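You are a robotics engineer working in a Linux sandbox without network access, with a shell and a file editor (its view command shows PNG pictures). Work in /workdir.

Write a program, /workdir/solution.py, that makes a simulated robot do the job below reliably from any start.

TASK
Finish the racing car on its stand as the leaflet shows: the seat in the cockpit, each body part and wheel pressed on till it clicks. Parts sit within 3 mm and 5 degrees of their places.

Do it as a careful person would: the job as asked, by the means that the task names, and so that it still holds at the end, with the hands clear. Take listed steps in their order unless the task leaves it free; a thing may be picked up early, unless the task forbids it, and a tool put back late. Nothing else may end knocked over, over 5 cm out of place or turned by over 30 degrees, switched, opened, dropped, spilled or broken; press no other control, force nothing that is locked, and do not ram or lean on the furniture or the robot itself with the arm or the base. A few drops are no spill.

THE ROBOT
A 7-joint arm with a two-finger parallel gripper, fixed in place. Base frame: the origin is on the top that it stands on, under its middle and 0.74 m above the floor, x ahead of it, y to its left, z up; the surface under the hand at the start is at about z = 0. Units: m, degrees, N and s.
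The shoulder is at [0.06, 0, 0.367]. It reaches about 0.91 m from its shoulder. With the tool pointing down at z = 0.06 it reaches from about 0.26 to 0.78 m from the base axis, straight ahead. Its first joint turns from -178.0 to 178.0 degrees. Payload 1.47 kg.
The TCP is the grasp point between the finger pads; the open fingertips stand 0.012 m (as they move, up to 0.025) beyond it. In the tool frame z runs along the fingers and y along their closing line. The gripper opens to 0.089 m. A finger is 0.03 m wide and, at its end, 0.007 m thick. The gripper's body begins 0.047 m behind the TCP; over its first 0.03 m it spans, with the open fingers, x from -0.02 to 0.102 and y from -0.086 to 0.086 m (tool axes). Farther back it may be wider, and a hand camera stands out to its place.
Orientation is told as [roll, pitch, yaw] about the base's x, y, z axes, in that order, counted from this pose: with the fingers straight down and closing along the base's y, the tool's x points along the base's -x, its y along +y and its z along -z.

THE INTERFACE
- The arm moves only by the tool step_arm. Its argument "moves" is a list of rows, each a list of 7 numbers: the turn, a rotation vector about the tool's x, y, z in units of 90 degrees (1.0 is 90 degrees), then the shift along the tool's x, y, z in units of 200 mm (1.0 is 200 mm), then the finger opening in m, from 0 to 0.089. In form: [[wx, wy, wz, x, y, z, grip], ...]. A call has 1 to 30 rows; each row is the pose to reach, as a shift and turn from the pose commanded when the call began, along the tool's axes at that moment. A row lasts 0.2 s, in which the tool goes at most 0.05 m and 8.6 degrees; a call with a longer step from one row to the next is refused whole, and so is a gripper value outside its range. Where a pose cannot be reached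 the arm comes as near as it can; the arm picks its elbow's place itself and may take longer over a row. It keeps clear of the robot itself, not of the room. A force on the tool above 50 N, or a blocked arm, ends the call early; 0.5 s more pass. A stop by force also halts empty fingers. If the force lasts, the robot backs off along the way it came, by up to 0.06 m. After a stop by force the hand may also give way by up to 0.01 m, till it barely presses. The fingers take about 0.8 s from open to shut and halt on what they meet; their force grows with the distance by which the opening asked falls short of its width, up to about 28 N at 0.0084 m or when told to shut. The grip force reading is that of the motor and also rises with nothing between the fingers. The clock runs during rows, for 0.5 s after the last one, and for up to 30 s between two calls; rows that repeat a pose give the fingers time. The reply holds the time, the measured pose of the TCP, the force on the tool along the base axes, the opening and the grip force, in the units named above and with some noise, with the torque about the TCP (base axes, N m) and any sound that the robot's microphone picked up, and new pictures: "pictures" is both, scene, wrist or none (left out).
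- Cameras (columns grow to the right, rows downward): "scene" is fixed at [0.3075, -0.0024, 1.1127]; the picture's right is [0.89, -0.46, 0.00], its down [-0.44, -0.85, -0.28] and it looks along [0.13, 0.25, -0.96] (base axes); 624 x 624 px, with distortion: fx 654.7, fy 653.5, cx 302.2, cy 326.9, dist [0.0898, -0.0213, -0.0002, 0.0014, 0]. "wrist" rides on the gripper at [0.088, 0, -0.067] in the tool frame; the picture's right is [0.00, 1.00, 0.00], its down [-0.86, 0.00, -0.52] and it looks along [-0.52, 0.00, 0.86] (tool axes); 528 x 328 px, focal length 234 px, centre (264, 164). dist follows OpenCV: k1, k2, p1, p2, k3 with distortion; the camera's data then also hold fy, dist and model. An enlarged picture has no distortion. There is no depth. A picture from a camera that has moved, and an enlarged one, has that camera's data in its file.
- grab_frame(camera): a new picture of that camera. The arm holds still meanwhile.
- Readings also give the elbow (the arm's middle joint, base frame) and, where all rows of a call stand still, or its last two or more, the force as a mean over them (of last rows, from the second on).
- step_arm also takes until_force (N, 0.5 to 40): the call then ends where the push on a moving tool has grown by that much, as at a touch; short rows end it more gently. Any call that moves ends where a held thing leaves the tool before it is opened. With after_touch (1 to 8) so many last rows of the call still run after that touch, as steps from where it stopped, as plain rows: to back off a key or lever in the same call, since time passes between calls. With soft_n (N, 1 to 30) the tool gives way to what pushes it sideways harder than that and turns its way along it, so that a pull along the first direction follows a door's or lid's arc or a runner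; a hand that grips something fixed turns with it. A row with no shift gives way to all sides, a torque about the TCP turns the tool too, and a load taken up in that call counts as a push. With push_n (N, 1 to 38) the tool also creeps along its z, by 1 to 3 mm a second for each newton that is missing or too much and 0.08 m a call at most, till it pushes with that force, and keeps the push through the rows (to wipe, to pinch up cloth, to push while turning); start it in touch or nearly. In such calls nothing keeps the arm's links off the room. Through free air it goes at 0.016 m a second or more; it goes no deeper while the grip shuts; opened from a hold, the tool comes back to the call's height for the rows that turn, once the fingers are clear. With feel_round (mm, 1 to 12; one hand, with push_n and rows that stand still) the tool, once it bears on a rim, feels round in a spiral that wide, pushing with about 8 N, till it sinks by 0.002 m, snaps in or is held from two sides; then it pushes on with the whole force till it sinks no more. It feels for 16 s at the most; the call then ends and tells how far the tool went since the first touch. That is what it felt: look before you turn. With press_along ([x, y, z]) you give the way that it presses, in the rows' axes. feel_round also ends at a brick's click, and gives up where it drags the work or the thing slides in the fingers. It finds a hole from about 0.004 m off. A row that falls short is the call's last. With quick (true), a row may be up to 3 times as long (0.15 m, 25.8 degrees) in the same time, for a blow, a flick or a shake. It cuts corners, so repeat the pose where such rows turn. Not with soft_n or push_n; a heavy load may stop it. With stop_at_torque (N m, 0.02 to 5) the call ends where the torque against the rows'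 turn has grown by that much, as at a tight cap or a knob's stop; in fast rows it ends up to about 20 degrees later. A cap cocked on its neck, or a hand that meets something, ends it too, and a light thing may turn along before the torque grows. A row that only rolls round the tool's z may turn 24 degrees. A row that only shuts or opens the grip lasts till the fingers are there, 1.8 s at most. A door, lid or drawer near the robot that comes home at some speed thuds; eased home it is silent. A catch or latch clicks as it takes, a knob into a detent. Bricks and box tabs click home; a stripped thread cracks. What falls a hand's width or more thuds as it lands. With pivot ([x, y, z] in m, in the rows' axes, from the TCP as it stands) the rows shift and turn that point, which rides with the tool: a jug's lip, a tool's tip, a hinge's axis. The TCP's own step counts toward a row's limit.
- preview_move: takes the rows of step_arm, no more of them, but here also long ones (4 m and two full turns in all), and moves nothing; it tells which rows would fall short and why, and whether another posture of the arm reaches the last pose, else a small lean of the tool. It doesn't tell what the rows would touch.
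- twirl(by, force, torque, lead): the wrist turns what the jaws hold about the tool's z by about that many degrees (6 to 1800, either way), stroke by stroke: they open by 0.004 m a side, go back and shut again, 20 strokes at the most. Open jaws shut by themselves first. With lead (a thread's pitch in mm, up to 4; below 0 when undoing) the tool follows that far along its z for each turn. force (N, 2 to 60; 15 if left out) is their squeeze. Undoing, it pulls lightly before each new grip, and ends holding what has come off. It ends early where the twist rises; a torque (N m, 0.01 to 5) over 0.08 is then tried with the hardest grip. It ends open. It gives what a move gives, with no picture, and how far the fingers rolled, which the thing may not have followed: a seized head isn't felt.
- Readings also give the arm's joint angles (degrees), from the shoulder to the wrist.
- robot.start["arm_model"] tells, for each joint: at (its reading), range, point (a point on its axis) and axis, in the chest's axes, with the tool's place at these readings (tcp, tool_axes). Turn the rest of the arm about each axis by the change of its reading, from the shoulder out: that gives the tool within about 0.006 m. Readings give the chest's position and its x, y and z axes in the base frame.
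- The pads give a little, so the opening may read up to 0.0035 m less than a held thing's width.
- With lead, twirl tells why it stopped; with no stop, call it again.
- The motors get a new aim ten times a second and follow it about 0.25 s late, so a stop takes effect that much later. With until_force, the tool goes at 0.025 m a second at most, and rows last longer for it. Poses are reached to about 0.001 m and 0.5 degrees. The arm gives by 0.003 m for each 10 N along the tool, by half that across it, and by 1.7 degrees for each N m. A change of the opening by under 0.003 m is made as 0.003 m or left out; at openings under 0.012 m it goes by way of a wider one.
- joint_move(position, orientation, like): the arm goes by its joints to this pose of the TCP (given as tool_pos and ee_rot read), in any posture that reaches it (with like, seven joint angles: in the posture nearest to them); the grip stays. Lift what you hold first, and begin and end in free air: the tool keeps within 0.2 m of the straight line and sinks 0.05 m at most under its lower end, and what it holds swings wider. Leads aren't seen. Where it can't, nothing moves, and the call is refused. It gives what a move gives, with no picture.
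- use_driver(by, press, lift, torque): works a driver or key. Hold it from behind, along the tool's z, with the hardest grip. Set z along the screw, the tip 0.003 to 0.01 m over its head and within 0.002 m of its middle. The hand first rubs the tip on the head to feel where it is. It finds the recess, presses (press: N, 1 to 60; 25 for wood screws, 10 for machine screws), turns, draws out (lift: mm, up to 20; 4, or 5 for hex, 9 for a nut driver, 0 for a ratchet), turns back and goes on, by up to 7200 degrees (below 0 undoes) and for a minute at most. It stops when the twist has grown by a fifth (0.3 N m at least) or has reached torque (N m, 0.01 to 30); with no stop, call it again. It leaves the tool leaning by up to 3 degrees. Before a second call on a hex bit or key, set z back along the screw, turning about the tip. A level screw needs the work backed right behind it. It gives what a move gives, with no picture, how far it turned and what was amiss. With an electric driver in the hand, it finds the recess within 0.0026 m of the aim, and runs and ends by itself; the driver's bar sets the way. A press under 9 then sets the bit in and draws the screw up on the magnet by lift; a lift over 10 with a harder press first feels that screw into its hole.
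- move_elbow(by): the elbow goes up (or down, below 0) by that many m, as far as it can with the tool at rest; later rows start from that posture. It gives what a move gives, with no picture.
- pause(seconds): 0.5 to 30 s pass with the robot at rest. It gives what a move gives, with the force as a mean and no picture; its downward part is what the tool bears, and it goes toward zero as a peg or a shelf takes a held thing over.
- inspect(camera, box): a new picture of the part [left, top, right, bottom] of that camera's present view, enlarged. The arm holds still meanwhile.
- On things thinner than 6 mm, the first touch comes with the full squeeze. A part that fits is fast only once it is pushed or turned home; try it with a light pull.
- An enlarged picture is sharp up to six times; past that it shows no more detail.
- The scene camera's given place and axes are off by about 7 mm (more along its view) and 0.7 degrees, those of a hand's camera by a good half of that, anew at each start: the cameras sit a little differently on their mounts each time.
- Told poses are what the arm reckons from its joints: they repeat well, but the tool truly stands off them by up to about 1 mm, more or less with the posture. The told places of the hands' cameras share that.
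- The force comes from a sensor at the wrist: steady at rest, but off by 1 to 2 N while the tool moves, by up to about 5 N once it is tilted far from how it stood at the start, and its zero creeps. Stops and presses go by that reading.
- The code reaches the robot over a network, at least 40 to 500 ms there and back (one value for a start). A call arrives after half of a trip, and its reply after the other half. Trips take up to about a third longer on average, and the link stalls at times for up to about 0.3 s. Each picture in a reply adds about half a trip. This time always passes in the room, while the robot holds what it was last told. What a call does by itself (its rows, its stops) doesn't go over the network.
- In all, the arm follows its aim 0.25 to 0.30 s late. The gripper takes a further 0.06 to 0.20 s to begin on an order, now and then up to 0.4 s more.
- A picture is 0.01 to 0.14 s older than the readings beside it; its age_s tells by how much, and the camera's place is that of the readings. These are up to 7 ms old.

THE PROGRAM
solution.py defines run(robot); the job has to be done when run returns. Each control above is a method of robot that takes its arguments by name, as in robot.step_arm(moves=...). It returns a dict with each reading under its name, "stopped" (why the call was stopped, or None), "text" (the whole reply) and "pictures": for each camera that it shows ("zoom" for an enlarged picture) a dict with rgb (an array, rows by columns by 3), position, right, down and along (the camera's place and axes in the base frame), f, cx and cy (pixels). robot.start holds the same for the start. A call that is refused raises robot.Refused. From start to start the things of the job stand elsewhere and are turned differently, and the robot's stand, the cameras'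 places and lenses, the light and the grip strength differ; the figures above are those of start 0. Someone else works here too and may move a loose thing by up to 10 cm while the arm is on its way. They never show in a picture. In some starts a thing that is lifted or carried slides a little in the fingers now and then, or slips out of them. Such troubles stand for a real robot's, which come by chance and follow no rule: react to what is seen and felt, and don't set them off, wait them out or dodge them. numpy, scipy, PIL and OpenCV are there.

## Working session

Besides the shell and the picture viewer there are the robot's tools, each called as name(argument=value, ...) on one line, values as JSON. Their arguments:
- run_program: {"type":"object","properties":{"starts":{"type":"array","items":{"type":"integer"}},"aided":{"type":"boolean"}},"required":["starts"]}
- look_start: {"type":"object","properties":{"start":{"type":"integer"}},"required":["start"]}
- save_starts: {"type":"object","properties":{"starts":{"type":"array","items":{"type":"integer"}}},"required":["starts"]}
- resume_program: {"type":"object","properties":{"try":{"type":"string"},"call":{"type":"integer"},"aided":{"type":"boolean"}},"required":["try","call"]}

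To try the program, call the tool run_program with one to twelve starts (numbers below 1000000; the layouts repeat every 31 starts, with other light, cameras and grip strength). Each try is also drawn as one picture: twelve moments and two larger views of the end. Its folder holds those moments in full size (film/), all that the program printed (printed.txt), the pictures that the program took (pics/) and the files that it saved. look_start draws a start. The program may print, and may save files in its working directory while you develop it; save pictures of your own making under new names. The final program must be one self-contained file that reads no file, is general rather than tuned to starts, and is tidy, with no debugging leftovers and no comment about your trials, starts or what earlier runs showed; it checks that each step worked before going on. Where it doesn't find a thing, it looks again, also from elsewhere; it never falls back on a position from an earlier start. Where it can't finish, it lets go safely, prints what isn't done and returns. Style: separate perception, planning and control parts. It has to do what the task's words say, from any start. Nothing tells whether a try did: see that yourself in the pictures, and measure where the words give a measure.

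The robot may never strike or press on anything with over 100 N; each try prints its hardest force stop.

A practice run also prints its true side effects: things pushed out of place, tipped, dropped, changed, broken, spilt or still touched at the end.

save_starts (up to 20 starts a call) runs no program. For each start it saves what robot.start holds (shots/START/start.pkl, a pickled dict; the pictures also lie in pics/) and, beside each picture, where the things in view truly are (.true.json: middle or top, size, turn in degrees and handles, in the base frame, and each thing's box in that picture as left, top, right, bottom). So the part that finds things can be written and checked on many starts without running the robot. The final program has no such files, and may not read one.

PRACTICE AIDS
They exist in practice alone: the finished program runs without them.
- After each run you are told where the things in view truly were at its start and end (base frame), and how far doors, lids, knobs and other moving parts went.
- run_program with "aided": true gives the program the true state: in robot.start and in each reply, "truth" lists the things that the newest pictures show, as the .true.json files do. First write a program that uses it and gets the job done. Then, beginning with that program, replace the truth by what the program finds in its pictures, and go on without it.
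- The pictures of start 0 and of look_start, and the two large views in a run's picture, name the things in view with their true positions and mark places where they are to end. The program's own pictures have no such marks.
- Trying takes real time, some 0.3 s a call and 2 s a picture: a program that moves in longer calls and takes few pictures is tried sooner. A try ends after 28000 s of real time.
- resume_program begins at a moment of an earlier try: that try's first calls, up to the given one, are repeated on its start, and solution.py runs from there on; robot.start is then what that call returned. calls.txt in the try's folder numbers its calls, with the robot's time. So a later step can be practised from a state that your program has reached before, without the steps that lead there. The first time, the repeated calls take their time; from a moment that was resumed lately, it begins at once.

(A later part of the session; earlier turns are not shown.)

```bash
cd /workdir; ls; wc -l src/*; cat dev/build.sh; cat dev/hooks.py; cat src/10_geometry.py
```

```text
dev
pics
runs
shots
solution.py
src
start0
v
  172 src/10_geometry.py
  168 src/20_shapes.py
  196 src/30_edges.py
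  202 src/40_search.py
  164 src/45_lookout.py
  146 src/50_routes.py
  239 src/55_grips.py
  106 src/60_arm.py
  382 src/70_job.py
 1775 total
#!/bin/bash
cd /workdir; cat src/*.py "$@" > solution.py; python3 -m py_compile solution.py && rm -rf __pycache__


# ---- development hooks
np.set_printoptions(precision=2,suppress=True,linewidth=200)
_B=[]; _N=[0]; _LOG=open('log.txt','w') if __name__!='lib' else None
def log(*a):
    print(*a,file=_LOG,flush=True)
def six(T): return np.r_[T[:3,3]*1000,np.degrees(rotation_vector(T))].round(2)
def _overlay(view,bodies,others,tag):
    im=view.rgb.astype(np.uint8).copy()
    for b in bodies:
        o=Outline(view,b.solids,inverse(view.camera)@b.pose,[(c.solids,inverse(view.camera)@c.pose) for c in list(bodies)+list(others) if c is not b],6)
        for p in o.pixels: cv2.circle(im,tuple(int(v*16) for v in p-0.5),12,(255,0,255),-1,8,4)
    _N[0]+=1; cv2.putText(im,f'{_N[0]} {tag}',(4,14),0,0.45,(0,0,255)); cv2.imwrite(f'o{_N[0]:03d}.jpg',im[...,::-1]); return _N[0]
_fit=fit
def fit(body,views,others,spreads,reaches,frame=np.eye(4)):
    import sys
    b,s=_fit(body,views,others,spreads,reaches,frame); who=sys._getframe(1).f_code.co_name
    if who not in('recognise','find_chassis'):
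        h=pose(frame[:3,:3],body.middle); n=_overlay(views[0],[b],others,f'{who} {body.name} {s:.2f}') if not(who=='part_on_car' and body.name in('car','chassis')) else 0
        log(f'   fit#{n} {who} {body.name} sup {s:.2f} moved',six(inverse(h)@b.pose@inverse(body.pose)@h))
    return b,s
_rec=recognise
def recognise(view,spot,width,resting,known):
    b=_rec(view,spot,width,resting,known); n=_overlay(view,[b] if b else [],known,f'recognise {b and b.name}')
    log(f'   rec#{n}',spot.round(3).tolist(),b and (b.name,b.pose[:3,3].round(4).tolist(),round(heading(b.pose),1),round(b.pose[2,2],2))); return b
def _wrap(cls,name,after):
    f=getattr(cls,name)
    def g(self,*a,**k):
        try: r=f(self,*a,**k)
        except Trouble as t: log('  !',name,t); raise
        after(self,r,*a,**k); return r
    setattr(cls,name,g)
class _Count:
    def __init__(s,r): s._r=r; s.n=0; s.start=r.start; s.Refused=r.Refused; s.t=0
    def __getattr__(s,k):
        f=getattr(s._r,k)
        def g(**a):
            s.n+=1
            try: r=f(**a)
            except s.Refused as e: log('   refused',k,e); raise
            s.t=r.get('t',s.t); txt=s.txt=r['text']
            if k=='preview_move' and 'fall short' in txt: log('   preview',txt[:200])
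            if r.get('stopped') or any(w in txt for w in('heard',)) or a.get('until_force',0)>8 or 'push_n' in a:
                log(f'   call {s.n} {k}',{q:v for q,v in a.items() if q!='moves'},(r.get('stopped') or '').replace('the force on the tool changed by as much as was asked','FORCE').split('; the commanded')[0],'|',' / '.join(l for l in txt.split('\n') if not l.startswith(('joint','elbow','chest','ee_rot','t:','tool_pos','stopped','moment','finger'))))
            return r
        return g
_wrap(Lookout,'calibrate',lambda s,r,v: log('calibrate',r,six(s.mount),six(s.car.pose)))
_wrap(Planner,'pick',lambda s,r,part,*a,**k: k.get('firm_only') or log('  pick',r and (r.grip.key[4:],round(r.opening,4),r.draw.round(3).tolist(),r.ready)))
_wrap(Builder,'travel',lambda s,r,g: log(f'  travel -> {to_polar(g)} j {s.arm.joints.round().tolist()} call {_B[0].n}'))
_wrap(Builder,'finish',lambda s,r,w: log(f'== {w.title} {r} call {_B[0].n} t {_B[0].t}'))
_wrap(Lookout,'part_on_car',lambda s,r,*a: log('  on car',r))
_wrap(Arm,'follow',lambda s,r,poses,**k: r or s.stopped or log('  ~ follow short',six(inverse(poses[-1])@s.tool),_B[0].txt.replace('\n',' / ')))
_print=print
def print(*a,**k):
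    if 'file' not in k: _print('>>',*a,file=_LOG,flush=True)
    if 'file' in k or ':' in str(a[0]): _print(*a,**k)
_run=run
def run(robot):
    _B.append(_Count(robot)); _run(_B[0])
import contextlib
import functools
import itertools
import math
from collections import namedtuple

import cv2
import numpy as np
from scipy.spatial import ConvexHull

MM = 0.001
EX, EY, EZ = np.eye(3)


# ======================================================================
# Geometry: poses are 4 x 4 matrices, things are unions of convex solids
# ======================================================================

def pose(rotation=np.eye(3), position=(0.0, 0.0, 0.0)):
    matrix = np.eye(4)
    matrix[:3, :3], matrix[:3, 3] = rotation, position
    return matrix


def shift(*xyz):
    return pose(position=xyz[0] if len(xyz) == 1 else xyz)


def rotation(vector):
    return cv2.Rodrigues(np.array(vector, float))[0]


def rotation_vector(matrix):
    return cv2.Rodrigues(np.ascontiguousarray(matrix[:3, :3]))[0].ravel()


def turn(axis, degrees):
    return pose(rotation(np.asarray(axis) * math.radians(degrees)))


def hinge_between(first, second):
    """Axis and degrees of the least turn that takes one unit vector to another."""
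    axis = np.cross(first, second)
    if np.linalg.norm(axis) < 1e-6:
        axis = np.cross(first, EX if abs(first[0]) < 0.9 else EY)
    return axis / np.linalg.norm(axis), math.degrees(math.acos(np.clip(first @ second, -1.0, 1.0)))


def turn_onto(first, second):
    return turn(*hinge_between(first, second))


def nudge(six):
    """The pose for three shifts followed by a rotation vector."""
    return pose(rotation(six[3:6]), six[:3])


def inverse(matrix):
    return pose(matrix[:3, :3].T, -matrix[:3, :3].T @ matrix[:3, 3])


def carry(matrix, points):
    return np.asarray(points) @ matrix[:3, :3].T + matrix[:3, 3]


def heading(matrix):
    """Degrees by which a pose's y axis is turned about the vertical."""
    return math.degrees(math.atan2(-matrix[0, 1], matrix[1, 1]))


def apart(first, second):
    """Distance (m) and angle (degrees) between two poses."""
    step = inverse(first) @ second
    return np.linalg.norm(step[:3, 3]), math.degrees(np.linalg.norm(rotation_vector(step)))


def agree(first, second, distance, degrees):
    return bool(np.less(apart(first, second), (distance, degrees)).all())


def wrap(degrees):
    return (degrees + 180.0) % 360.0 - 180.0


class Solid:
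    """A convex piece, given by points in mm. Its outline is matched to pictures unless it is plain."""

    def __init__(self, stuff, points, plain=False):
        self.stuff, self.plain = stuff, plain
        self.points = np.array(points, float) * MM
        self.planes = np.unique(ConvexHull(self.points).equations.round(7), axis=0)
        self.middle = (self.points.min(0) + self.points.max(0)) / 2
        self.radius = np.linalg.norm(self.points - self.middle, axis=1).max()

    def hit(self, eye, rays):
        """How far each ray from the eye runs till it enters the solid; infinite where it misses."""
        gaps = self.planes[:, :3] @ eye + self.planes[:, 3]
        rates = rays @ self.planes[:, :3].T
        rates[np.abs(rates) < 1e-9] = 1e-9
        runs = -gaps / rates
        enter = np.where(rates < 0, runs, 0.0).max(1)
        leave = np.where(rates > 0, runs, np.inf).min(1)
        return np.where(enter < leave, enter, np.inf)

    def gap(self, points):
        """How far all the points lie outside one and the same face."""
        return ((points @ self.planes[:, :3].T).min(0) + self.planes[:, 3]).max()


class Body:
    """A named shape at a pose."""

    def __init__(self, name, solids, where=np.eye(4)):
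        self.name, self.solids, self.pose = name, solids, where
        self.points = [carry(where, solid.points) for solid in solids]
        self.lows = np.array([points.min(0) for points in self.points])
        self.highs = np.array([points.max(0) for points in self.points])
        self.low, self.high = self.lows.min(0), self.highs.max(0)
        self.middle = (self.low + self.high) / 2

    def at(self, where):
        return Body(self.name, self.solids, where)

    def gap(self, others, enough):
        """A lower bound on the distance from the other bodies, negative in a clash; at most what is enough."""
        least = enough
        for other in others:
            if max((other.low - self.high).max(), (self.low - other.high).max()) >= least:
                continue
            boxes = np.maximum(other.lows - self.highs[:, None], self.lows[:, None] - other.highs).max(2)
            into_own, into_other = inverse(self.pose), inverse(other.pose)
            for mine, theirs in np.argwhere(boxes < least):
                gap = max(boxes[mine, theirs], self.solids[mine].gap(carry(into_own, other.points[theirs])))
                if gap < least:
                    least = min(least, max(gap, other.solids[theirs].gap(carry(into_other, self.points[mine]))))
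        return least


def corners(x, y, z, bevel=0.0):
    """Corner points of a box with these ranges, its edges cut by the bevel."""
    if not bevel:
        return list(itertools.product(x, y, z))
    inner = [(low + bevel, high - bevel) for low, high in (x, y, z)]
    return corners(x, *inner[1:]) + corners(inner[0], y, inner[2]) + corners(*inner[:2], z)


def prism(x, outline):
    """Points of an outline in y and z, drawn out over a range of x."""
    return [(side, y, z) for side in x for y, z in outline]


def lathe(y, z, profile, sides=20):
    """Points of a round piece along x through (y, z); the profile lists (x, radius)."""
    angles = np.arange(sides) * 2 * math.pi / sides
    return [(x, y + r * math.cos(a), z + r * math.sin(a)) for x, r in profile for a in angles]


def loft(stations, squareness):
    """Points of a shell on a flat foot; the stations list (y, left, right, height)."""
    angles = np.radians([0, 6, 18, 32, 45, 58, 72, 84, 90])
    arch = np.c_[np.cos(angles), np.sin(angles)].clip(0) ** (2 / squareness)
    arch = np.r_[arch, arch[:-1] * [-1, 1]]
    return [((left + right) / 2 + (right - left) / 2 * across, y, height * up)
            for y, left, right, height in stations for across, up in arch]


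def mirrored(points):
    return [(-x, y, z) for x, y, z in points]


def both_sides(stuff, points, plain=False):
    return [Solid(stuff, points, plain), Solid(stuff, mirrored(points), plain)]
```

```bash
cd /workdir; cat src/20_shapes.py src/30_edges.py
```

```text
# ======================================================================
# The kit, in mm. The car's nose points along -y; parts stand on z = 0
# ======================================================================

def span(half, middle=0.0):
    return middle - half, middle + half


def stud(x, y, z):
    return (corners(span(3, x), span(7, y), (z, z + 4.9)) + corners(span(1.5, x), span(5.5, y), (z + 6.4,)))


def axle(y, collar):
    """Collar, stub and wishbones on both sides; the collar's outer face stands at x = collar."""
    wishbones = corners((10,), span(19, y), (33, 48)) + corners((collar - 5,), span(3, y), span(3, AXLE_HEIGHT))
    return (both_sides("dark", lathe(y, AXLE_HEIGHT, [(collar - 4.75, 5.9), (collar, 5.9)]))
            + both_sides("steel", lathe(y, AXLE_HEIGHT, [(collar, 2.9), (collar + 12.3, 2.9)], 8), plain=True)
            + both_sides("dark", wishbones, plain=True))


def tyre(ring, half):
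    return ([Solid("dark", lathe(0, 0, [(-half, 18.4), (2 - half, 20.9), (half - 2, 20.9), (half, 18.4)], 32))]
            + both_sides(ring, lathe(0, 0, [(half - 0.1, 18.05), (half + 0.05, 18.05)], 24))
            + both_sides("dark", lathe(0, 0, [(half - 0.1, 15.25), (half + 0.1, 15.25)], 24))
            + [Solid("gold", lathe(0, 0, [(half, HUB_RADIUS), (half + 0.15, HUB_RADIUS)], 16), plain=True)])


def symmetric_loft(stations, squareness):
    return loft([(y, -half, half, height) for y, half, height in stations], squareness)


AXLE_HEIGHT, HUB_RADIUS = 49.6, 12.5
FRONT_AXLE, REAR_AXLE = -82.7, 93.3
FLOOR_PLAN = [(16, -50.6), (41.9, -20.7), (41.9, 57.2), (16, 69.1)]
CHASSIS = [
    Solid("dark", corners(span(7.9), (-144.6, -100), (29.0, 32.7), 0.4)),
    Solid("dark", corners(span(11.85), (-102.5, -38.8), (31.0, 49.5), 1.1)),
    Solid("dark", corners(span(14.8), (5.4, 113.0), (30.7, 49.3), 1.1)),
    Solid("dark", corners(span(9.9), (110, 139.15), (33.5, 49.3), 1.1)),
    Solid("dark", [(side * x, y, z) for x, y in FLOOR_PLAN for side in (-1, 1) for z in (30.7, 33.25)]),
    Solid("brown", corners(span(33.9), (-73.7, 76.0), (0, 9.1), 0.4)),
    Solid("teal", corners(span(15), (-38.8, -32.15), (33.25, 55.5), 0.9)),
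    Solid("teal", corners(span(15), (0.55, 5.4), (33.25, 55.5), 0.9)),
    Solid("teal", corners(span(14), (-37, 4), (33.25, 36.0)), plain=True),
    *both_sides("teal", corners((10.4, 15), (-38.8, 5.4), (33.25, 55.5), 0.9)),
    *[Solid("white", stud(*at)) for at in [(0, -130.8, 32.7), (0, -72.75, 49.5), (0, 41.3, 49.3), (0, 125.25, 49.3),
                                           (28.55, 17.3, 33.25), (-28.55, 17.3, 33.25)]],
    *axle(FRONT_AXLE, 39.9),
    *axle(REAR_AXLE, 35.9),
]
SEAT = [
    Solid("yellow", corners(span(9.9), span(15.85), (0, 8.85), 0.9)),
    Solid("yellow", prism(span(9), [(0.15, 8.5), (15.85, 8.5), (15.9, 34.8), (15, 35.7), (9.7, 35.7), (8.8, 34.8)])
          + prism(span(9.9), [(1.05, 8.5), (14.95, 8.5), (15, 34.8), (9.7, 34.8)])),
]
POD = loft([(y, -12.8, outer, height) for y, outer, height in [
    (-28.4, 10.9, 20.1), (-25.4, 12.15, 22.5), (-19.3, 12.6, 23.05), (-8.1, 12.65, 22.6), (2, 12.6, 21.75),
    (10.15, 10.7, 19.3), (18.3, 7.5, 15.9), (28.4, -0.1, 9.45)]], 4.7)
NOSE = symmetric_loft([(-50.3, 4.3, 4.5), (-44.3, 6.1, 6.9), (-34.2, 7.85, 9.8), (-20.1, 9.5, 12.85), (0, 11.1, 15.7),
                       (25.2, 12.5, 17.4), (50.3, 13.6, 17.85)], 4.9)
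COWL = symmetric_loft([(-50.45, 13.15, 32.9), (-46.4, 14.15, 35.2), (-38.4, 14.7, 35.2), (-26.2, 14.65, 33.0),
                       (-12.1, 14.55, 29.4), (5, 12.9, 23.05), (28.3, 9.85, 14.3), (50.45, 6.05, 6.9)], 4.2)
AEROFOIL = [
    Solid("white", corners(span(8), (-9.6, 12.3), (0, 13), 0.7)),
    *both_sides("white", prism((8, 49.9), [(-13.3, 0.65), (-13.3, 1.65), (3.35, 3.6), (3.35, 2.1)])),
    *both_sides("teal", prism((13.1, 49.9), [(3.4, 4.65), (3.4, 3.45), (12.8, 9.3), (12.8, 10.5)])),
    *both_sides("white", prism((49.9, 52.3), [(-14.45, 0), (14, 0), (14.2, 14.8), (-2.2, 13.2), (-14.45, 6.1)])),
]
SPOILER = [
    *both_sides("teal", prism((26.1, 28.25), [(-7, 0), (9.5, 0), (13.55, 19), (13.6, 40.7), (-13.1, 38.7), (-13.1, 20.2)])),
    Solid("white", prism(span(26.1), [(-11.15, 28.85), (-11.15, 28.5), (1.45, 31.65), (1.45, 32.0)])),
    Solid("white", prism(span(26.1), [(1.9, 33.15), (1.9, 32.8), (12.55, 38.75), (12.55, 39.1)])),
    Solid("dark", corners(span(7.9), (-12.05, 9.5), (0, 9.9), 0.6)),
    Solid("dark", corners(span(26.1), (-6.7, 8.2), (9.1, 9.8))),
]
SHAPES = {
    "seat": SEAT, "right pod": [Solid("teal", POD)], "left pod": [Solid("teal", mirrored(POD))],
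    "cowl": [Solid("white", COWL)], "aerofoil": AEROFOIL, "nose": [Solid("teal", NOSE)], "spoiler": SPOILER,
    "front wheel": tyre("yellow", 10.5), "rear wheel": tyre("red", 13.5),
}
CRADLE = [Solid("wood", corners(span(18), span(15), (0, 1.5))),
          Solid("wood", corners(span(18), (11, 15), (0, 5))), Solid("wood", corners(span(18), (-15, -11), (0, 5)))]
LEAFLET = [Solid("white", prism(span(216), [(-6, 0), (136, 268), (148, 268), (160, 0)]))]
ROBOT_STAND = Body("stand", [Solid("dark", corners((-235, 145), (-135, 225), (65, 100)), plain=True),
                             Solid("white", corners(span(75, 60), span(75), (100, 450)), plain=True)])
FULL_OPENING = 0.089
FINGER_ENDS = [0, 1, 3, 4]


def is_wheel(body):
    return body.name.endswith("wheel")


def tipped(body):
    """Degrees by which a part is off standing upright; a wheel stands on its tread."""
    if is_wheel(body):
        return math.degrees(math.asin(min(1.0, abs(body.pose[2, 0]))))
    return math.degrees(math.acos(np.clip(body.pose[2, 2], -1.0, 1.0)))


def is_upright(body):
    return tipped(body) < 10


def spun_towards(wheel, direction):
    """A wheel turned on its axle so that its z axis comes nearest to the direction."""
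    local = wheel.pose[:3, :3].T @ direction
    return wheel.at(wheel.pose @ turn(EX, math.degrees(math.atan2(-local[1], local[2]))))


def on_table(body):
    """The body moved so that it touches the table, with its middle over the origin."""
    return body.at(shift(*-body.middle[:2], -body.low[2]) @ body.pose)


@functools.cache
def balanced_points(name):
    """A part's outermost points, counted from its centre of mass."""
    points = np.concatenate([solid.points for solid in SHAPES[name]])
    wedges = np.concatenate([solid.points[ConvexHull(solid.points).simplices] for solid in SHAPES[name]])
    tips = np.concatenate([[solid.points.mean(0)] * len(ConvexHull(solid.points).simplices) for solid in SHAPES[name]])
    volumes = np.abs(np.linalg.det(wedges - tips[:, None]))
    return points[ConvexHull(points).vertices] - volumes @ (wedges.sum(1) + tips) / 4 / volumes.sum()


@functools.cache
def resting(name):
    """The ways in which a part can lie on the table, the upright one first."""
    part, points = Body(name, SHAPES[name]), balanced_points(name)
    downs = [-EZ]
    faces = ConvexHull(points).equations
    for down in (EX, -EX) if is_wheel(part) else faces[np.argsort(-faces[:, 3]), :3]:
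        ring = [down + 0.14 * np.cross(down, way) for way in itertools.product((-0.7, 0, 0.7), repeat=3)]
        heights = (points @ np.transpose(ring / np.linalg.norm(ring, axis=1, keepdims=True))).max(0)
        if (points @ down).max() < min(heights.min() + 1e-6, 30 * MM) and (np.array(downs) @ down).max() < 0.9:
            downs.append(down)
    return [on_table(part.at(turn_onto(down, -EZ))) for down in downs]


def fingertip(opening):
    """How far the fingertips stand beyond the TCP; the fingers swing on links."""
    return math.sqrt(0.055 ** 2 - (opening / 2 - 0.009) ** 2) - 0.030


@functools.cache
def hand_solids(millimetres):
    inner, tip = millimetres / 2, fingertip(millimetres * MM) / MM
    finger = [corners(span(16), (inner, inner + 7), (tip - 52, tip)),
              corners(span(9), (inner, inner + 7), (tip - 5,)) + corners(span(9), (inner, inner + 14), (tip - 52, tip - 13)),
              corners(span(19), (max(inner - 6, 0), inner + 22), (tip - 40,))
              + corners(span(19), (0, inner + 42), (-80, min(tip - 52, -47)))]
    rest = [corners(span(38), span(52), (-140, -70)), corners((72, 105), span(17), (-90, -54)),
            corners((30, 90), span(17), (-135, -85)), corners((-63, -38), span(25), (-125, -78)),
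            corners(span(48), span(48), (-290, -140), 14)]
    return [Solid("dark", points, plain=True)
            for points in finger + [[(x, -y, z) for x, y, z in points] for points in finger] + rest]


def hand(tool, opening):
    """The gripper with its camera and wrist, in the tool's axes."""
    return Body("hand", hand_solids(round(opening / MM)), tool)


def fingers(tool, opening):
    """The part of the hand that its camera sees."""
    return Body("hand", hand_solids(round(opening / MM))[:6], tool)


# ======================================================================
# Perception: colours, outlines and fitting a shape to pictures
# ======================================================================

TINTS = {
    "wood": (0.00, 0.00, 0.00),
    "white": (0.15, -0.12, 0.19),
    "teal": (-0.25, -0.85, 0.20),
    "yellow": (-0.25, 0.15, -0.80),
    "red": (-1.10, 0.74, 0.00),
    "dark": (-1.00, -0.10, 0.19),
    "brown": (-0.86, 0.05, 0.08),
    "steel": (-0.12, -0.08, 0.14),
    "gold": (-0.70, 0.25, -0.45),
}
TINT_SPREAD = np.array([0.45, 0.10, 0.10])
STUFFS = list(TINTS)
TINT_TABLE = np.array([TINTS[stuff] for stuff in STUFFS])


def tints_of(rgb):
    """Brightness, redness and blueness on a log scale, counted from those of the table's wood."""
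    red, green, blue = np.moveaxis(np.log(cv2.GaussianBlur(rgb, (0, 0), 0.7) + 15.0), -1, 0)
    colours = np.stack([green, red - green, blue - green], -1)
    wooden = (red - blue > 0.31) & (red - blue < 0.8) & (green > 4.6)
    wood = np.median(colours[wooden], 0) if wooden.mean() > 0.03 else (5.2, 0.15, -0.28)
    return (colours - wood).astype(np.float32)


class View:
    """A picture with its camera. The mount is the camera's true pose in its told pose."""

    def __init__(self, picture, mount=np.eye(4)):
        self.rgb = picture["rgb"].astype(np.float32)
        self.f, self.centre = picture["f"], np.array([picture["cx"], picture["cy"]])
        self.size = np.array(self.rgb.shape[1::-1])
        axes = np.column_stack([picture["right"], picture["down"], picture["along"]])
        left, _, right = np.linalg.svd(axes)
        self.told = pose(left @ right, picture["position"])
        self.camera = self.told @ mount
        self.tints = tints_of(self.rgb)

    def pixels(self, seen):
        """Where points in the camera's axes fall in the picture."""
        return seen[..., :2] / np.maximum(seen[..., 2:], 1e-3) * self.f + self.centre

    def project(self, points):
        return self.pixels(carry(inverse(self.camera), points))

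    def grain(self, point):
        """The width of a pixel at a point."""
        return max(carry(inverse(self.camera), point)[2], 0.02) / self.f

    def rays(self, pixels):
        """Directions through pixels, in the camera's axes, with a depth of one."""
        return np.c_[(pixels - self.centre) / self.f, np.ones(len(pixels))]

    def onto_level(self, pixels, height):
        rays = self.rays(pixels) @ self.camera[:3, :3].T
        runs = (height - self.camera[2, 3]) / np.minimum(rays[:, 2:], -1e-3)
        return self.camera[:3, 3] + rays * runs

    def holds(self, pixels, margin=0):
        return ((pixels > margin) & (pixels < self.size - margin)).all(-1)

    def sample(self, layer, pixels):
        grid = (pixels - 0.5).astype(np.float32)
        return cv2.remap(layer, grid[..., 0], grid[..., 1], cv2.INTER_LINEAR, borderMode=cv2.BORDER_REPLICATE)


def first_hits(rays, bodies):
    """Depth, stuff and body number of what each camera ray meets first; bodies are (solids, pose in the camera)."""
    depth, stuff, owner = np.full(len(rays), np.inf), np.zeros(len(rays), int), np.full(len(rays), -1)
    units = rays / np.linalg.norm(rays, axis=1, keepdims=True)
    for number, (solids, seen) in enumerate(bodies):
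        eye, local = inverse(seen)[:3, 3], rays @ seen[:3, :3]
        middles = carry(seen, [solid.middle for solid in solids])
        misses = (middles ** 2).sum(1)[:, None] - (middles @ units.T).clip(0) ** 2
        for solid, miss in zip(solids, misses):
            near = np.flatnonzero(miss < solid.radius ** 2)
            if len(near):
                runs = solid.hit(eye, local[near])
                first = runs < depth[near]
                chosen = near[first]
                depth[chosen], stuff[chosen], owner[chosen] = runs[first], STUFFS.index(solid.stuff), number
    return depth, stuff, owner


class Outline:
    """Points on the visible borders between a shape's stuffs and what lies beside them."""

    def __init__(self, view, solids, seen, others, spacing):
        points, normals, stuffs = [np.zeros((0, 3))], [np.zeros((0, 2))], []
        for solid in solids:
            ahead = carry(seen, solid.points)
            if solid.plain or ahead[:, 2].min() < 0.01:
                continue
            flat = view.pixels(ahead)
            ring = cv2.convexHull(flat.astype(np.float32), returnPoints=False).ravel()
            follow = np.roll(ring, -1)
            sides = flat[follow] - flat[ring]
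            lengths = np.linalg.norm(sides, axis=1) + 1e-9
            ends = np.cumsum(lengths)
            stops = np.arange(spacing / 2, ends[-1], spacing)
            side = np.searchsorted(ends, stops)
            share = 1 - (ends[side] - stops) / lengths[side]
            first, second = solid.points[ring[side]], solid.points[follow[side]]
            points.append(first + share[:, None] * (second - first))
            normals.append(sides[side, ::-1] * [1, -1] / lengths[side, None])
            stuffs += [STUFFS.index(solid.stuff)] * len(side)
        self.points, self.normals = np.concatenate(points), np.concatenate(normals)
        self.inner = self.outer = np.array(stuffs, int)
        self.pixels = view.pixels(carry(seen, self.points))
        self.keep(view.holds(self.pixels, 3))
        rays = view.rays(np.r_[self.pixels - self.normals, self.pixels + 2 * self.normals])
        depth, stuff, owner = (part.reshape(2, -1) for part in first_hits(rays, [(solids, seen)] + others))
        own_depth = carry(seen, self.points)[:, 2]
        self.outer = stuff[1]
        self.keep((owner[0] == 0) & (stuff[0] == self.inner) & (stuff[1] != self.inner)
                  & (depth[1] > own_depth - 3 * MM - 4 * own_depth / view.f))

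    def keep(self, chosen):
        for name in ("points", "normals", "pixels", "inner", "outer"):
            setattr(self, name, getattr(self, name)[chosen])

    def match(self, view, reach):
        """Looks across the outline for the change of stuff; sets each point's offset (px) and strength."""
        self.offsets = self.strengths = np.zeros(len(self.points))
        if not len(self.points):
            return self
        reach = int(math.ceil(reach))
        span = int(np.clip(reach // 3, 3, 8))
        steps = np.arange(-reach - span, reach + span) + 0.5
        lines = self.pixels[:, None] + self.normals[:, None] * steps[:, None]
        along = self.normals[:, None, ::-1] * [1, -1]
        tints, rgb = (sum(view.sample(layer, lines + k * along) for k in (-1.2, 0, 1.2)) / 3
                      for layer in (view.tints, view.rgb))
        change = TINT_TABLE[self.inner] - TINT_TABLE[self.outer]
        weights = change / TINT_SPREAD ** 2
        weights /= (weights * change).sum(1, keepdims=True)
        inside = ((tints - TINT_TABLE[self.outer][:, None]) * weights[:, None]).sum(2).clip(-0.3, 1.3)
        sums = np.c_[np.zeros(len(inside)), np.cumsum(inside, 1)]
        at = np.arange(span, span + 2 * reach + 1)
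        falls = sum((2 * sums[:, at] - sums[:, at - k] - sums[:, at + k]) / k for k in (2, span)) / 2
        best = (falls * (1 - 0.4 * np.linspace(-1, 1, len(at)) ** 2)).argmax(1)
        rows = np.arange(len(best))
        window = rgb[rows[:, None], at[best][:, None] + np.arange(-3, 3)]
        slopes = (np.diff(window, axis=1) * (window[:, -1:] - window[:, :1])).sum(2).clip(1e-6) ** 2
        self.offsets = best - reach + slopes @ np.arange(-2, 3) / slopes.sum(1)
        self.strengths = (falls[rows, best] / 0.6).clip(0, 1) * view.holds(lines[rows, at[best]], 3)
        return self


def adjust(solids, views, place, others, spreads, reaches):
    """Finds the numbers for which place(numbers, view) lays the shape on its edges in every view.

    The spreads tell how far each number may be from zero, the reaches how far (m) each round looks for
    edges. Also returns the share of the outline that lies on an edge, and how uncertain each number is."""
    numbers, probes = np.zeros(len(spreads)), np.eye(len(spreads)) * 1e-6
    prior = np.diag(1 / np.square(spreads))
    for reach in reaches:
        slopes, misses, weights, slack = [], [], [], []
        for view in views:
            seen = place(numbers, view)
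            grain = max(seen[2, 3], 0.02) / view.f
            spacing = np.clip(max(1.5 * MM, reach / 2) / grain, 2.5, 14)
            outline = Outline(view, solids, seen, others(numbers, view), spacing).match(view, max(2.5, reach / grain))
            moved = np.array([view.pixels(carry(place(numbers + probe, view), outline.points)) for probe in probes])
            slopes.append(((moved - outline.pixels) * outline.normals).sum(2).T * grain / 1e-6)
            misses.append(outline.offsets * grain)
            weights.append(outline.strengths ** 2)
            slack.append(np.full(len(outline.points), max(0.3 * MM, 0.5 * grain, reach / 5)))
        slopes, misses, weights, slack = map(np.concatenate, (slopes, misses, weights, slack))
        step = np.zeros(len(spreads))
        for softness in (4, 3, 2, 1, 1, 1):
            trust = weights / (1 + ((misses - slopes @ step) / (softness * slack)) ** 2) / (2 * slack) ** 2
            firmness = slopes.T @ (slopes * trust[:, None]) + prior
            step = np.linalg.solve(firmness, slopes.T @ (trust * misses) - prior @ numbers)
        numbers = numbers + step
    on_edge = (weights > 0.12) & (np.abs(misses - slopes @ step) < 2 * slack)
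    return numbers, on_edge.sum() / max(len(on_edge), 15), np.sqrt(np.diag(np.linalg.inv(firmness)))


def fit(body, views, others, spreads, reaches, frame=np.eye(4)):
    """Moves a body onto its edges. The six spreads hold for shifts and turns along the frame's axes."""
    hinge = pose(frame[:3, :3], body.middle)

    def placed(numbers):
        return hinge @ nudge(numbers) @ inverse(hinge) @ body.pose

    near = {view: [(other.solids, inverse(view.camera) @ other.pose) for other in others] for view in views}
    numbers, support, _ = adjust(body.solids, views, lambda numbers, view: inverse(view.camera) @ placed(numbers),
                                 lambda _, view: near[view], spreads, reaches)
    return body.at(placed(numbers)), support
```

```bash
cd /workdir; cat src/40_search.py src/45_lookout.py
```

```text
# ======================================================================
# Perception: finding things by their colours
# ======================================================================

# Rows: the stuff expected. Columns: the stuff seen (wood, white, teal, yellow, red, dark).
AGREEMENT = np.array([[0.0, -0.4, -0.7, -0.7, -0.7, -0.4],
                      [-0.5, 1.0, -1.0, -1.0, -1.0, 0.0],
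                      [-1.0, -0.2, 1.0, -1.0, -1.0, 0.1],
                      [-0.6, -1.0, -1.0, 1.0, -1.0, -0.3],
                      [-0.3, -1.0, -1.0, -1.0, 1.0, 0.1],
                      [-0.7, 0.0, -0.7, -0.5, -0.5, 1.0],
                      [0.0, 0.0, -1.0, -1.0, -0.5, 0.3],
                      [0.0, 0.3, -1.0, -1.0, -1.0, 0.3],
                      [0.3, 0.0, -1.0, 1.0, 0.6, 0.4]], np.float32)
UNPAINTED = 255


def ramp(values, low, high):
    return ((values - low) / (high - low)).clip(0, 1)


def colour_shares(view):
    """For each pixel, how much it looks like wood, white, teal, yellow, red and dark stuff."""
    brightness, redness, blueness = np.moveaxis(view.tints, -1, 0)
    greyness = blueness - redness
    wooden = ((np.abs(greyness - 0.05) < 0.17) & (brightness > -0.3)).astype(np.float32)
    window = (int(0.08 * view.f / max(view.camera[2, 3], 0.1)) + 1,) * 2
    glare = cv2.blur(greyness * wooden, window) / (cv2.blur(wooden, window) + 0.05)
    teal, red = ramp(-redness, 0.25, 0.45), ramp(redness, 0.3, 0.5)
    yellow = ramp(-blueness, 0.25, 0.45) * (1 - red) * (1 - teal)
    plain = 1 - teal - red - yellow
    grey, dim = ramp(greyness - glare.clip(0), 0.08, 0.19), ramp(-brightness, 0.2, 0.55)
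    white, dark = plain * grey * (1 - dim), plain * np.maximum(grey * dim, ramp(-brightness, 0.8, 1.2))
    return np.dstack([plain - white - dark, white, teal, yellow, red, dark])


def silhouettes(view, body):
    """Outline in the picture and stuff of each of a body's solids, the farthest first."""
    into_view = inverse(view.camera)
    ahead = [(carry(into_view, points), solid) for points, solid in zip(body.points, body.solids)]
    ahead.sort(key=lambda piece: -np.linalg.norm(piece[0].mean(0)))
    return [(cv2.convexHull(view.pixels(points * [1, 1, 0] + points.clip(0.02) * EZ).astype(np.float32))[:, 0],
             STUFFS.index(solid.stuff)) for points, solid in ahead if points[:, 2].max() > 0.03]


def paint(canvas, shapes):
    for outline, stuff in shapes:
        cv2.fillConvexPoly(canvas, ((outline - 0.5) * 8).round().astype(np.int32), stuff, shift=3)
    return canvas


def grown(mask, pixels):
    side = 2 * max(1, round(pixels)) + 1
    return cv2.dilate(mask.astype(np.uint8), cv2.getStructuringElement(cv2.MORPH_ELLIPSE, (side, side))) > 0


class Evidence:
    """What a view shows beside the bodies that are already accounted for."""

    def __init__(self, view, known):
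        self.view, self.shares = view, colour_shares(view)
        self.open = np.ones(view.size[::-1], bool)
        for body in known:
            self.cover(body)

    def cover(self, body):
        covered = paint(np.zeros(self.open.shape, np.uint8), [(ring, 1) for ring, _ in silhouettes(self.view, body)])
        self.open &= ~grown(covered, min(1 + 1.5 * MM / self.view.grain(body.middle), 6))

    def patches(self, stuffs, height, least, most):
        """Middle and width (m) of each patch of these stuffs whose area (square mm) lies in the range."""
        mask = (self.shares[..., [STUFFS.index(stuff) for stuff in stuffs]].sum(2) > 0.6) & self.open
        _, _, boxes, middles = cv2.connectedComponentsWithStats(mask.astype(np.uint8))
        found = []
        for box, spot in zip(boxes[1:], self.view.onto_level(middles[1:] + 0.5, height)):
            grain = self.view.grain(spot)
            if least < box[4] * (grain / MM) ** 2 < most:
                found.append((spot, max(box[2:4]) * grain))
        return found

    def judge(self, bodies, slack):
        """Slides each body by up to the slack (m) to where the colours agree with it best.

        Gives for each the area (square mm) that speaks for it, that area's share of what should show, and the body."""
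        view, grain = self.view, self.view.grain(bodies[0].middle)
        cell = max(1, int(1.3 * MM / grain))
        free, rim = round(slack / grain / cell), 2 + round(3 * MM / grain / cell)
        drawn = [silhouettes(view, body) for body in bodies]
        if not all(drawn):
            return []
        spread = np.concatenate([outline for shapes in drawn for outline, _ in shapes]).clip(-view.size, 2 * view.size)
        corner = np.floor(spread.min(0)).astype(int) - rim * cell
        size = (np.ptp(spread, axis=0) / cell).astype(int) + 2 * rim + 2
        crop = np.c_[np.eye(2), free * cell - corner]
        layers = np.dstack([self.shares, np.ones(self.open.shape, np.float32)]) * self.open[..., None]
        layers = cv2.warpAffine(layers, crop, tuple((size + 2 * free) * cell), flags=cv2.INTER_NEAREST)
        layers = layers.reshape(-1, cell, size[0] + 2 * free, cell, 7).mean((1, 3))
        speaks = np.moveaxis(layers[..., :6] @ AGREEMENT.T, -1, 0).copy()
        verdicts = []
        for body, shapes in zip(bodies, drawn):
            stuffs = paint(np.full(size[::-1], UNPAINTED, np.uint8), [((ring - corner) / cell, k) for ring, k in shapes])
            inside = stuffs != UNPAINTED
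            stuffs[grown(inside, rim) & ~grown(inside, 1)] = 0
            scores = sum(cv2.matchTemplate(speaks[k], (stuffs == k).astype(np.float32), cv2.TM_CCORR)
                         for k in {0} | {k for _, k in shapes})
            _, score, _, (column, row) = cv2.minMaxLoc(scores)
            shown = layers[row:row + size[1], column:column + size[0], 6][inside].sum()
            pixel = view.project(body.middle)[None] + (np.array([column, row]) - free) * cell
            slid = shift(view.onto_level(pixel, body.middle[2])[0] - body.middle) @ body.pose
            verdicts.append((score * (grain * cell / MM) ** 2, score / max(shown, 0.35 * inside.sum(), 1), body.at(slid)))
        return sorted(verdicts, key=lambda verdict: -verdict[0])


def leeway(body):
    """How far a part on the table may be from a first guess: three shifts and three turns."""
    if not is_upright(body):
        return 15 * MM, 15 * MM, 1 * MM, 0.06, 0.06, 0.3
    return 15 * MM, 15 * MM, (1.2 if is_wheel(body) else 0.4) * MM, 0.004, 0.004, 0.3


def turned_about(body, spot, anchor, step):
    """The body at every so many degrees, with its anchor point over the spot."""
    return [body.at(shift(*spot[:2], 0) @ turn(EZ, angle) @ shift(*-anchor[:2], 0) @ body.pose)
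            for angle in range(0, 360, step)]


def find_chassis(view, known):
    """The bare chassis, found from the teal cockpit in its dark frame, or None."""
    evidence, bare = Evidence(view, known), Body("chassis", CHASSIS)
    cockpit = np.array([0, -16.7, 50]) * MM
    guesses = [verdict for spot, _ in evidence.patches(["teal"], cockpit[2], 600, 3500) if within_reach(spot, 0.85)
               for verdict in evidence.judge(turned_about(bare, spot, cockpit, 6), 12 * MM)[:1]]
    for area, share, body in sorted(guesses, key=lambda verdict: -verdict[0])[:3]:
        if area > 3000 and share > 0.3:
            body, support = fit(body, [view], known, (0.02, 0.02, 3 * MM, 0.01, 0.01, 0.1), (0.010, 0.006, 0.003))
            if support > 0.5:
                return body
    return None


def within_reach(spot, radius):
    return np.hypot(spot[0], spot[1]) < radius


def find_leaflet(views, hands, car):
    """The leaflet that stands behind the car: paper above its foot, wood before and beside it."""
    foot = np.linspace(-0.2, 0.2, 21)
    paper = [(x, 0.532 * z, z) for x in foot for z in (0.006, 0.02)]
    paper += [(x, 0.532 * z, z) for x in (-0.203, 0.203) for z in np.linspace(0.01, 0.06, 8)]
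    wood = [(x, -y, 0) for x in foot for y in (0.006, 0.02)]
    wood += [(x, 0.532 * z, z) for x in (-0.219, 0.219) for z in np.linspace(0.01, 0.06, 8)]
    signs = np.r_[np.ones(len(paper)), -np.ones(len(wood))]
    layers = []
    for view, holder in zip(views, hands):
        evidence = Evidence(view, [car, holder, ROBOT_STAND])
        layer = (evidence.shares[..., 1] - evidence.shares[..., 0]) * evidence.open
        layers.append(np.pad(layer[1:-1, 1:-1], 1))
    offsets = np.array(list(itertools.product(np.arange(-0.3, 0.3, 0.006), np.arange(0.08, 0.3, 0.005), [0.0])))
    best = []
    for angle in range(-14, 15, 2):
        points = carry(car.pose, carry(turn(EZ, angle), paper + wood) + offsets[:, None])
        scores = sum(view.sample(layer, view.project(points)) @ signs for view, layer in zip(views, layers))
        best.append((scores.max(), angle, offsets[scores.argmax()]))
    score, angle, offset = max(best, key=lambda entry: entry[0])
    return Body("leaflet", LEAFLET, car.pose @ shift(offset) @ turn(EZ, angle)) if score > 0.3 * len(signs) else None


def facing_right(wheel, view):
    """The wheel, turned about if the view shows that its gold hub is on the other side."""
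    eye = carry(inverse(wheel.pose), view.camera[:3, 3])
    hub = wheel.solids[-1].points * [np.sign(eye[0]), 1, 1]
    pixels = view.project(carry(wheel.pose, [hub * [1, k, k] for k in np.linspace(0.3, 0.9, 7)]))
    if abs(eye[0] - hub[0, 0]) < 0.25 * np.linalg.norm(eye) or not view.holds(pixels).all():
        return wheel
    _, redness, blueness = np.moveaxis(view.sample(view.tints, pixels), -1, 0)
    golden = (redness - blueness > 0.2).mean() > 0.25
    return wheel if golden == (eye[0] > 0) else wheel.at(wheel.pose @ turn(EZ, 180))


def recognise(view, spot, width, candidates, known):
    """Which of the candidate bodies lies at a patch, fitted to the view; None if none does."""
    evidence = Evidence(view, known)
    guesses = []
    for body in candidates:
        reach = max(width, np.linalg.norm((body.high - body.low)[:2])) / 2
        guesses += evidence.judge(turned_about(body, spot, body.middle, 15), min(reach, 0.06))
    finalists = []
    for _, share, body in sorted(guesses, key=lambda verdict: -verdict[0]):
        if len(finalists) < 7 and share > 0.15 and not any(
                other.name == body.name and apart(other.pose, body.pose)[1] < 40 for other in finalists):
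            finalists.append(body)
    verdicts = []
    for body in finalists:
        body, support = fit(body, [view], known, leeway(body), (0.007, 0.004, 0.002, 0.001))
        verdicts += [(area * (1 + support), body) for area, share, _ in evidence.judge([body], 0)
                     if share > 0.4 and support > 0.4]
    if not verdicts:
        return None
    best = max(verdicts, key=lambda verdict: verdict[0])[1]
    return facing_right(best, view) if is_wheel(best) else best


# ======================================================================
# Perception: the hand's camera and what is known of the bench
# ======================================================================

ANY_STUFF = ["white", "teal", "yellow", "red", "dark"]
CAR_LEEWAY = [0.6 * MM] * 3 + [0.002] * 3


class Lookout:
    """Takes the pictures, and keeps track of the car, the leaflet and the loose parts."""

    def __init__(self, robot, arm):
        self.robot, self.arm = robot, arm
        self.first = View(robot.start["pictures"]["wrist"])
        self.camera = inverse(arm.tool) @ self.first.told
        self.mount = np.eye(4)
        self.car = self.leaflet = None
        self.loose, self.cradles = [], []
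        self.unplaced = [step.part for step in STEPS]
        self.may_be_tipped = set()

    def look(self):
        return View(self.robot.grab_frame(camera="wrist")["pictures"]["wrist"], self.mount)

    def close_up(self, points, border):
        """An enlarged view that takes in the points with a border (m) round them."""
        seen = carry(inverse(self.arm.tool @ self.camera @ self.mount), points)
        pixels, size = self.first.pixels(seen).clip(0, self.first.size), self.first.size
        wanted = np.ptp(pixels, axis=0) + 2 * border * self.first.f / max(seen[:, 2].mean(), 0.05)
        half = size / 2 * np.clip((wanted / size).max(), 1 / 6, 1)
        middle = ((pixels.min(0) + pixels.max(0)) / 2).clip(half, size - half)
        box = np.r_[middle - half, middle + half].round().astype(int).tolist()
        return View(self.robot.inspect(camera="wrist", box=box)["pictures"]["zoom"], self.mount)

    def view_of(self, body):
        return self.close_up(np.concatenate(body.points), 0.025)

    def tool_in(self, view):
        return view.told @ inverse(self.camera)

    def fingers_in(self, view):
        return fingers(self.tool_in(view), self.arm.opening)

    def around(self, but=None):
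        return [body for body in [ROBOT_STAND, self.leaflet] + self.loose if body is not None and body is not but]

    def obstacles(self, but=None):
        """Everything beside the car that the hand has to keep off."""
        return self.around(but) + self.cradles

    def known(self, view, but=None):
        """Everything that a view is expected to show."""
        return [self.car, self.fingers_in(view)] + self.around(but)

    def calibrate(self, views):
        """Finds the camera's true place on the hand and the car's on the table, from views of the bare chassis."""
        level = shift(*self.car.pose[:2, 3], 0) @ turn(EZ, heading(self.car.pose))
        hands = {view: self.fingers_in(view) for view in views}
        numbers, support, _ = adjust(
            CHASSIS, views, lambda numbers, view: inverse(view.told @ nudge(numbers[:6])) @ level @ nudge(numbers[6:]),
            lambda numbers, view: [(hands[view].solids, inverse(view.told @ nudge(numbers[:6])) @ hands[view].pose)],
            [0.005, 0.005, 0.008, 0.007, 0.007, 0.007, 0.01, 0.01, 0.3 * MM, 0.001, 0.001, 0.02],
            (0.016, 0.012, 0.008, 0.005, 0.003, 0.0015, 0.001))
        if support > 0.55:
            self.mount, self.car = nudge(numbers[:6]), self.car.at(level @ nudge(numbers[6:]))
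            for view in views:
                view.camera = view.told @ self.mount
        return support > 0.55

    # ---- the loose parts

    def missing(self):
        names = list(self.unplaced)
        for body in self.loose:
            names.remove(body.name)
        return names

    def take_stock(self, view, near=None, but=None):
        """Forgets the parts that are gone from their spots, and looks closely at anything new while some are missing."""
        for body in list(self.loose):
            if body is not but and self.is_gone(body, view):
                self.loose.remove(body)
        near = self.car.middle if near is None else near
        patches = Evidence(view, self.known(view)).patches(ANY_STUFF, 0.015, 150, 12000)
        for spot, width in sorted(patches, key=lambda patch: math.dist(patch[0], near)):
            if self.missing() and self.may_hold_part(spot) and width < 0.25:
                self.examine(spot, width)

    def is_gone(self, body, view):
        pixels = view.project(np.concatenate(body.points))
        if not view.holds(pixels).all():
            return False
        evidence = Evidence(view, self.known(view, but=body))
        in_sight = evidence.open[pixels[:, 1].astype(int), pixels[:, 0].astype(int)].mean() > 0.6
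        return in_sight and all(share < 0.1 for _, share, _ in evidence.judge([body], 3 * MM))

    def may_hold_part(self, spot):
        across, along, _ = carry(inverse(self.car.pose), spot)
        return abs(across) < 0.5 and -0.5 < along < 0.36 and within_reach(spot, 0.92)

    def examine(self, spot, width):
        """Takes a close-up of a patch and notes the parts that it is made of."""
        half = max(width / 2, 0.03)
        close = self.close_up(spot + half * np.array([EX, -EX, EY, -EY]), 0.02)
        for _ in range(3):
            left = [(patch, size) for patch, size in Evidence(close, self.known(close)).patches(ANY_STUFF, 0.015, 120, 12000)
                    if math.dist(patch, spot) < half]
            if not left or not self.missing():
                return
            candidates = [body for name in sorted(set(self.missing()))
                          for body in resting(name)[:None if name in self.may_be_tipped else 1]]
            body = recognise(close, *max(left, key=lambda patch: patch[1]), candidates, self.known(close))
            if body is None or body.gap([self.car] + self.around(), 0) < -3 * MM:
                return
            self.loose.append(body)

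    def note_cradles(self):
        """Marks the cradles that the wheels stand in."""
        self.cradles = [Body("cradle", CRADLE, shift(*body.middle[:2], 0) @ turn(EZ, heading(body.pose)))
                        for body in self.loose if is_wheel(body)]

    def refine(self, part):
        """The loose part as a close-up from near by shows it, or None where it isn't there."""
        view = self.view_of(part)
        known = self.known(view, but=part)
        body, support = fit(part, [view], known, leeway(part), (0.005, 0.003, 0.0015, 0.001))
        share = max([share for _, share, _ in Evidence(view, known).judge([body], 0)], default=0.0)
        self.loose.remove(part)
        if support < 0.4 or support + share / 2 < 0.62:
            return None
        self.loose.append(facing_right(body, view) if is_wheel(body) else body)
        return self.loose[-1]

    # ---- parts in the hand and on the car

    def load_in(self, view, load, spreads, reaches):
        """A part in the fingers fitted to a view, in the tool's axes, with the share of its outline that shows."""
        tool = self.tool_in(view)
        body, support = fit(load.at(tool @ load.pose), [view], self.known(view), spreads, reaches, tool)
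        return in_hand(body, tool), support

    def car_seen_in(self, view, part):
        """The car as it appears from where the arm stands now, with a part before it."""
        car, support = fit(self.car, [view], [self.fingers_in(view), part] + self.around(), CAR_LEEWAY, (0.002, 0.001, 0.001))
        return car if support > 0.4 else self.car

    def part_on_car(self, where):
        """The part as it is seen at its place, and whether it sits as it should; None where it isn't seen there."""
        expected = Body(where.part, SHAPES[where.part], self.car.pose @ where.pose)
        view = self.view_of(expected)
        car = self.car_seen_in(view, expected)
        expected = expected.at(car.pose @ where.pose)
        spreads = [2 * MM, 0.7 * MM, 0.7 * MM] if is_wheel(expected) else [0.7 * MM, 0.7 * MM, 2 * MM]
        body, support = fit(expected, [view], [self.fingers_in(view), car] + self.around(), spreads + [0.03] * 3,
                            (0.005, 0.003, 0.0015, 0.001), car.pose)
        body = spun_towards(body, EZ) if is_wheel(body) else body
        return (body, agree(expected.pose, body.pose, 3 * MM, 5)) if support > 0.45 else (None, False)

    def note_mounted(self, where):
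        added = [Solid(solid.stuff, carry(where.pose, solid.points) / MM, solid.plain) for solid in SHAPES[where.part]]
        self.car = Body("car", self.car.solids + added, self.car.pose)
        self.unplaced.remove(where.part)
```

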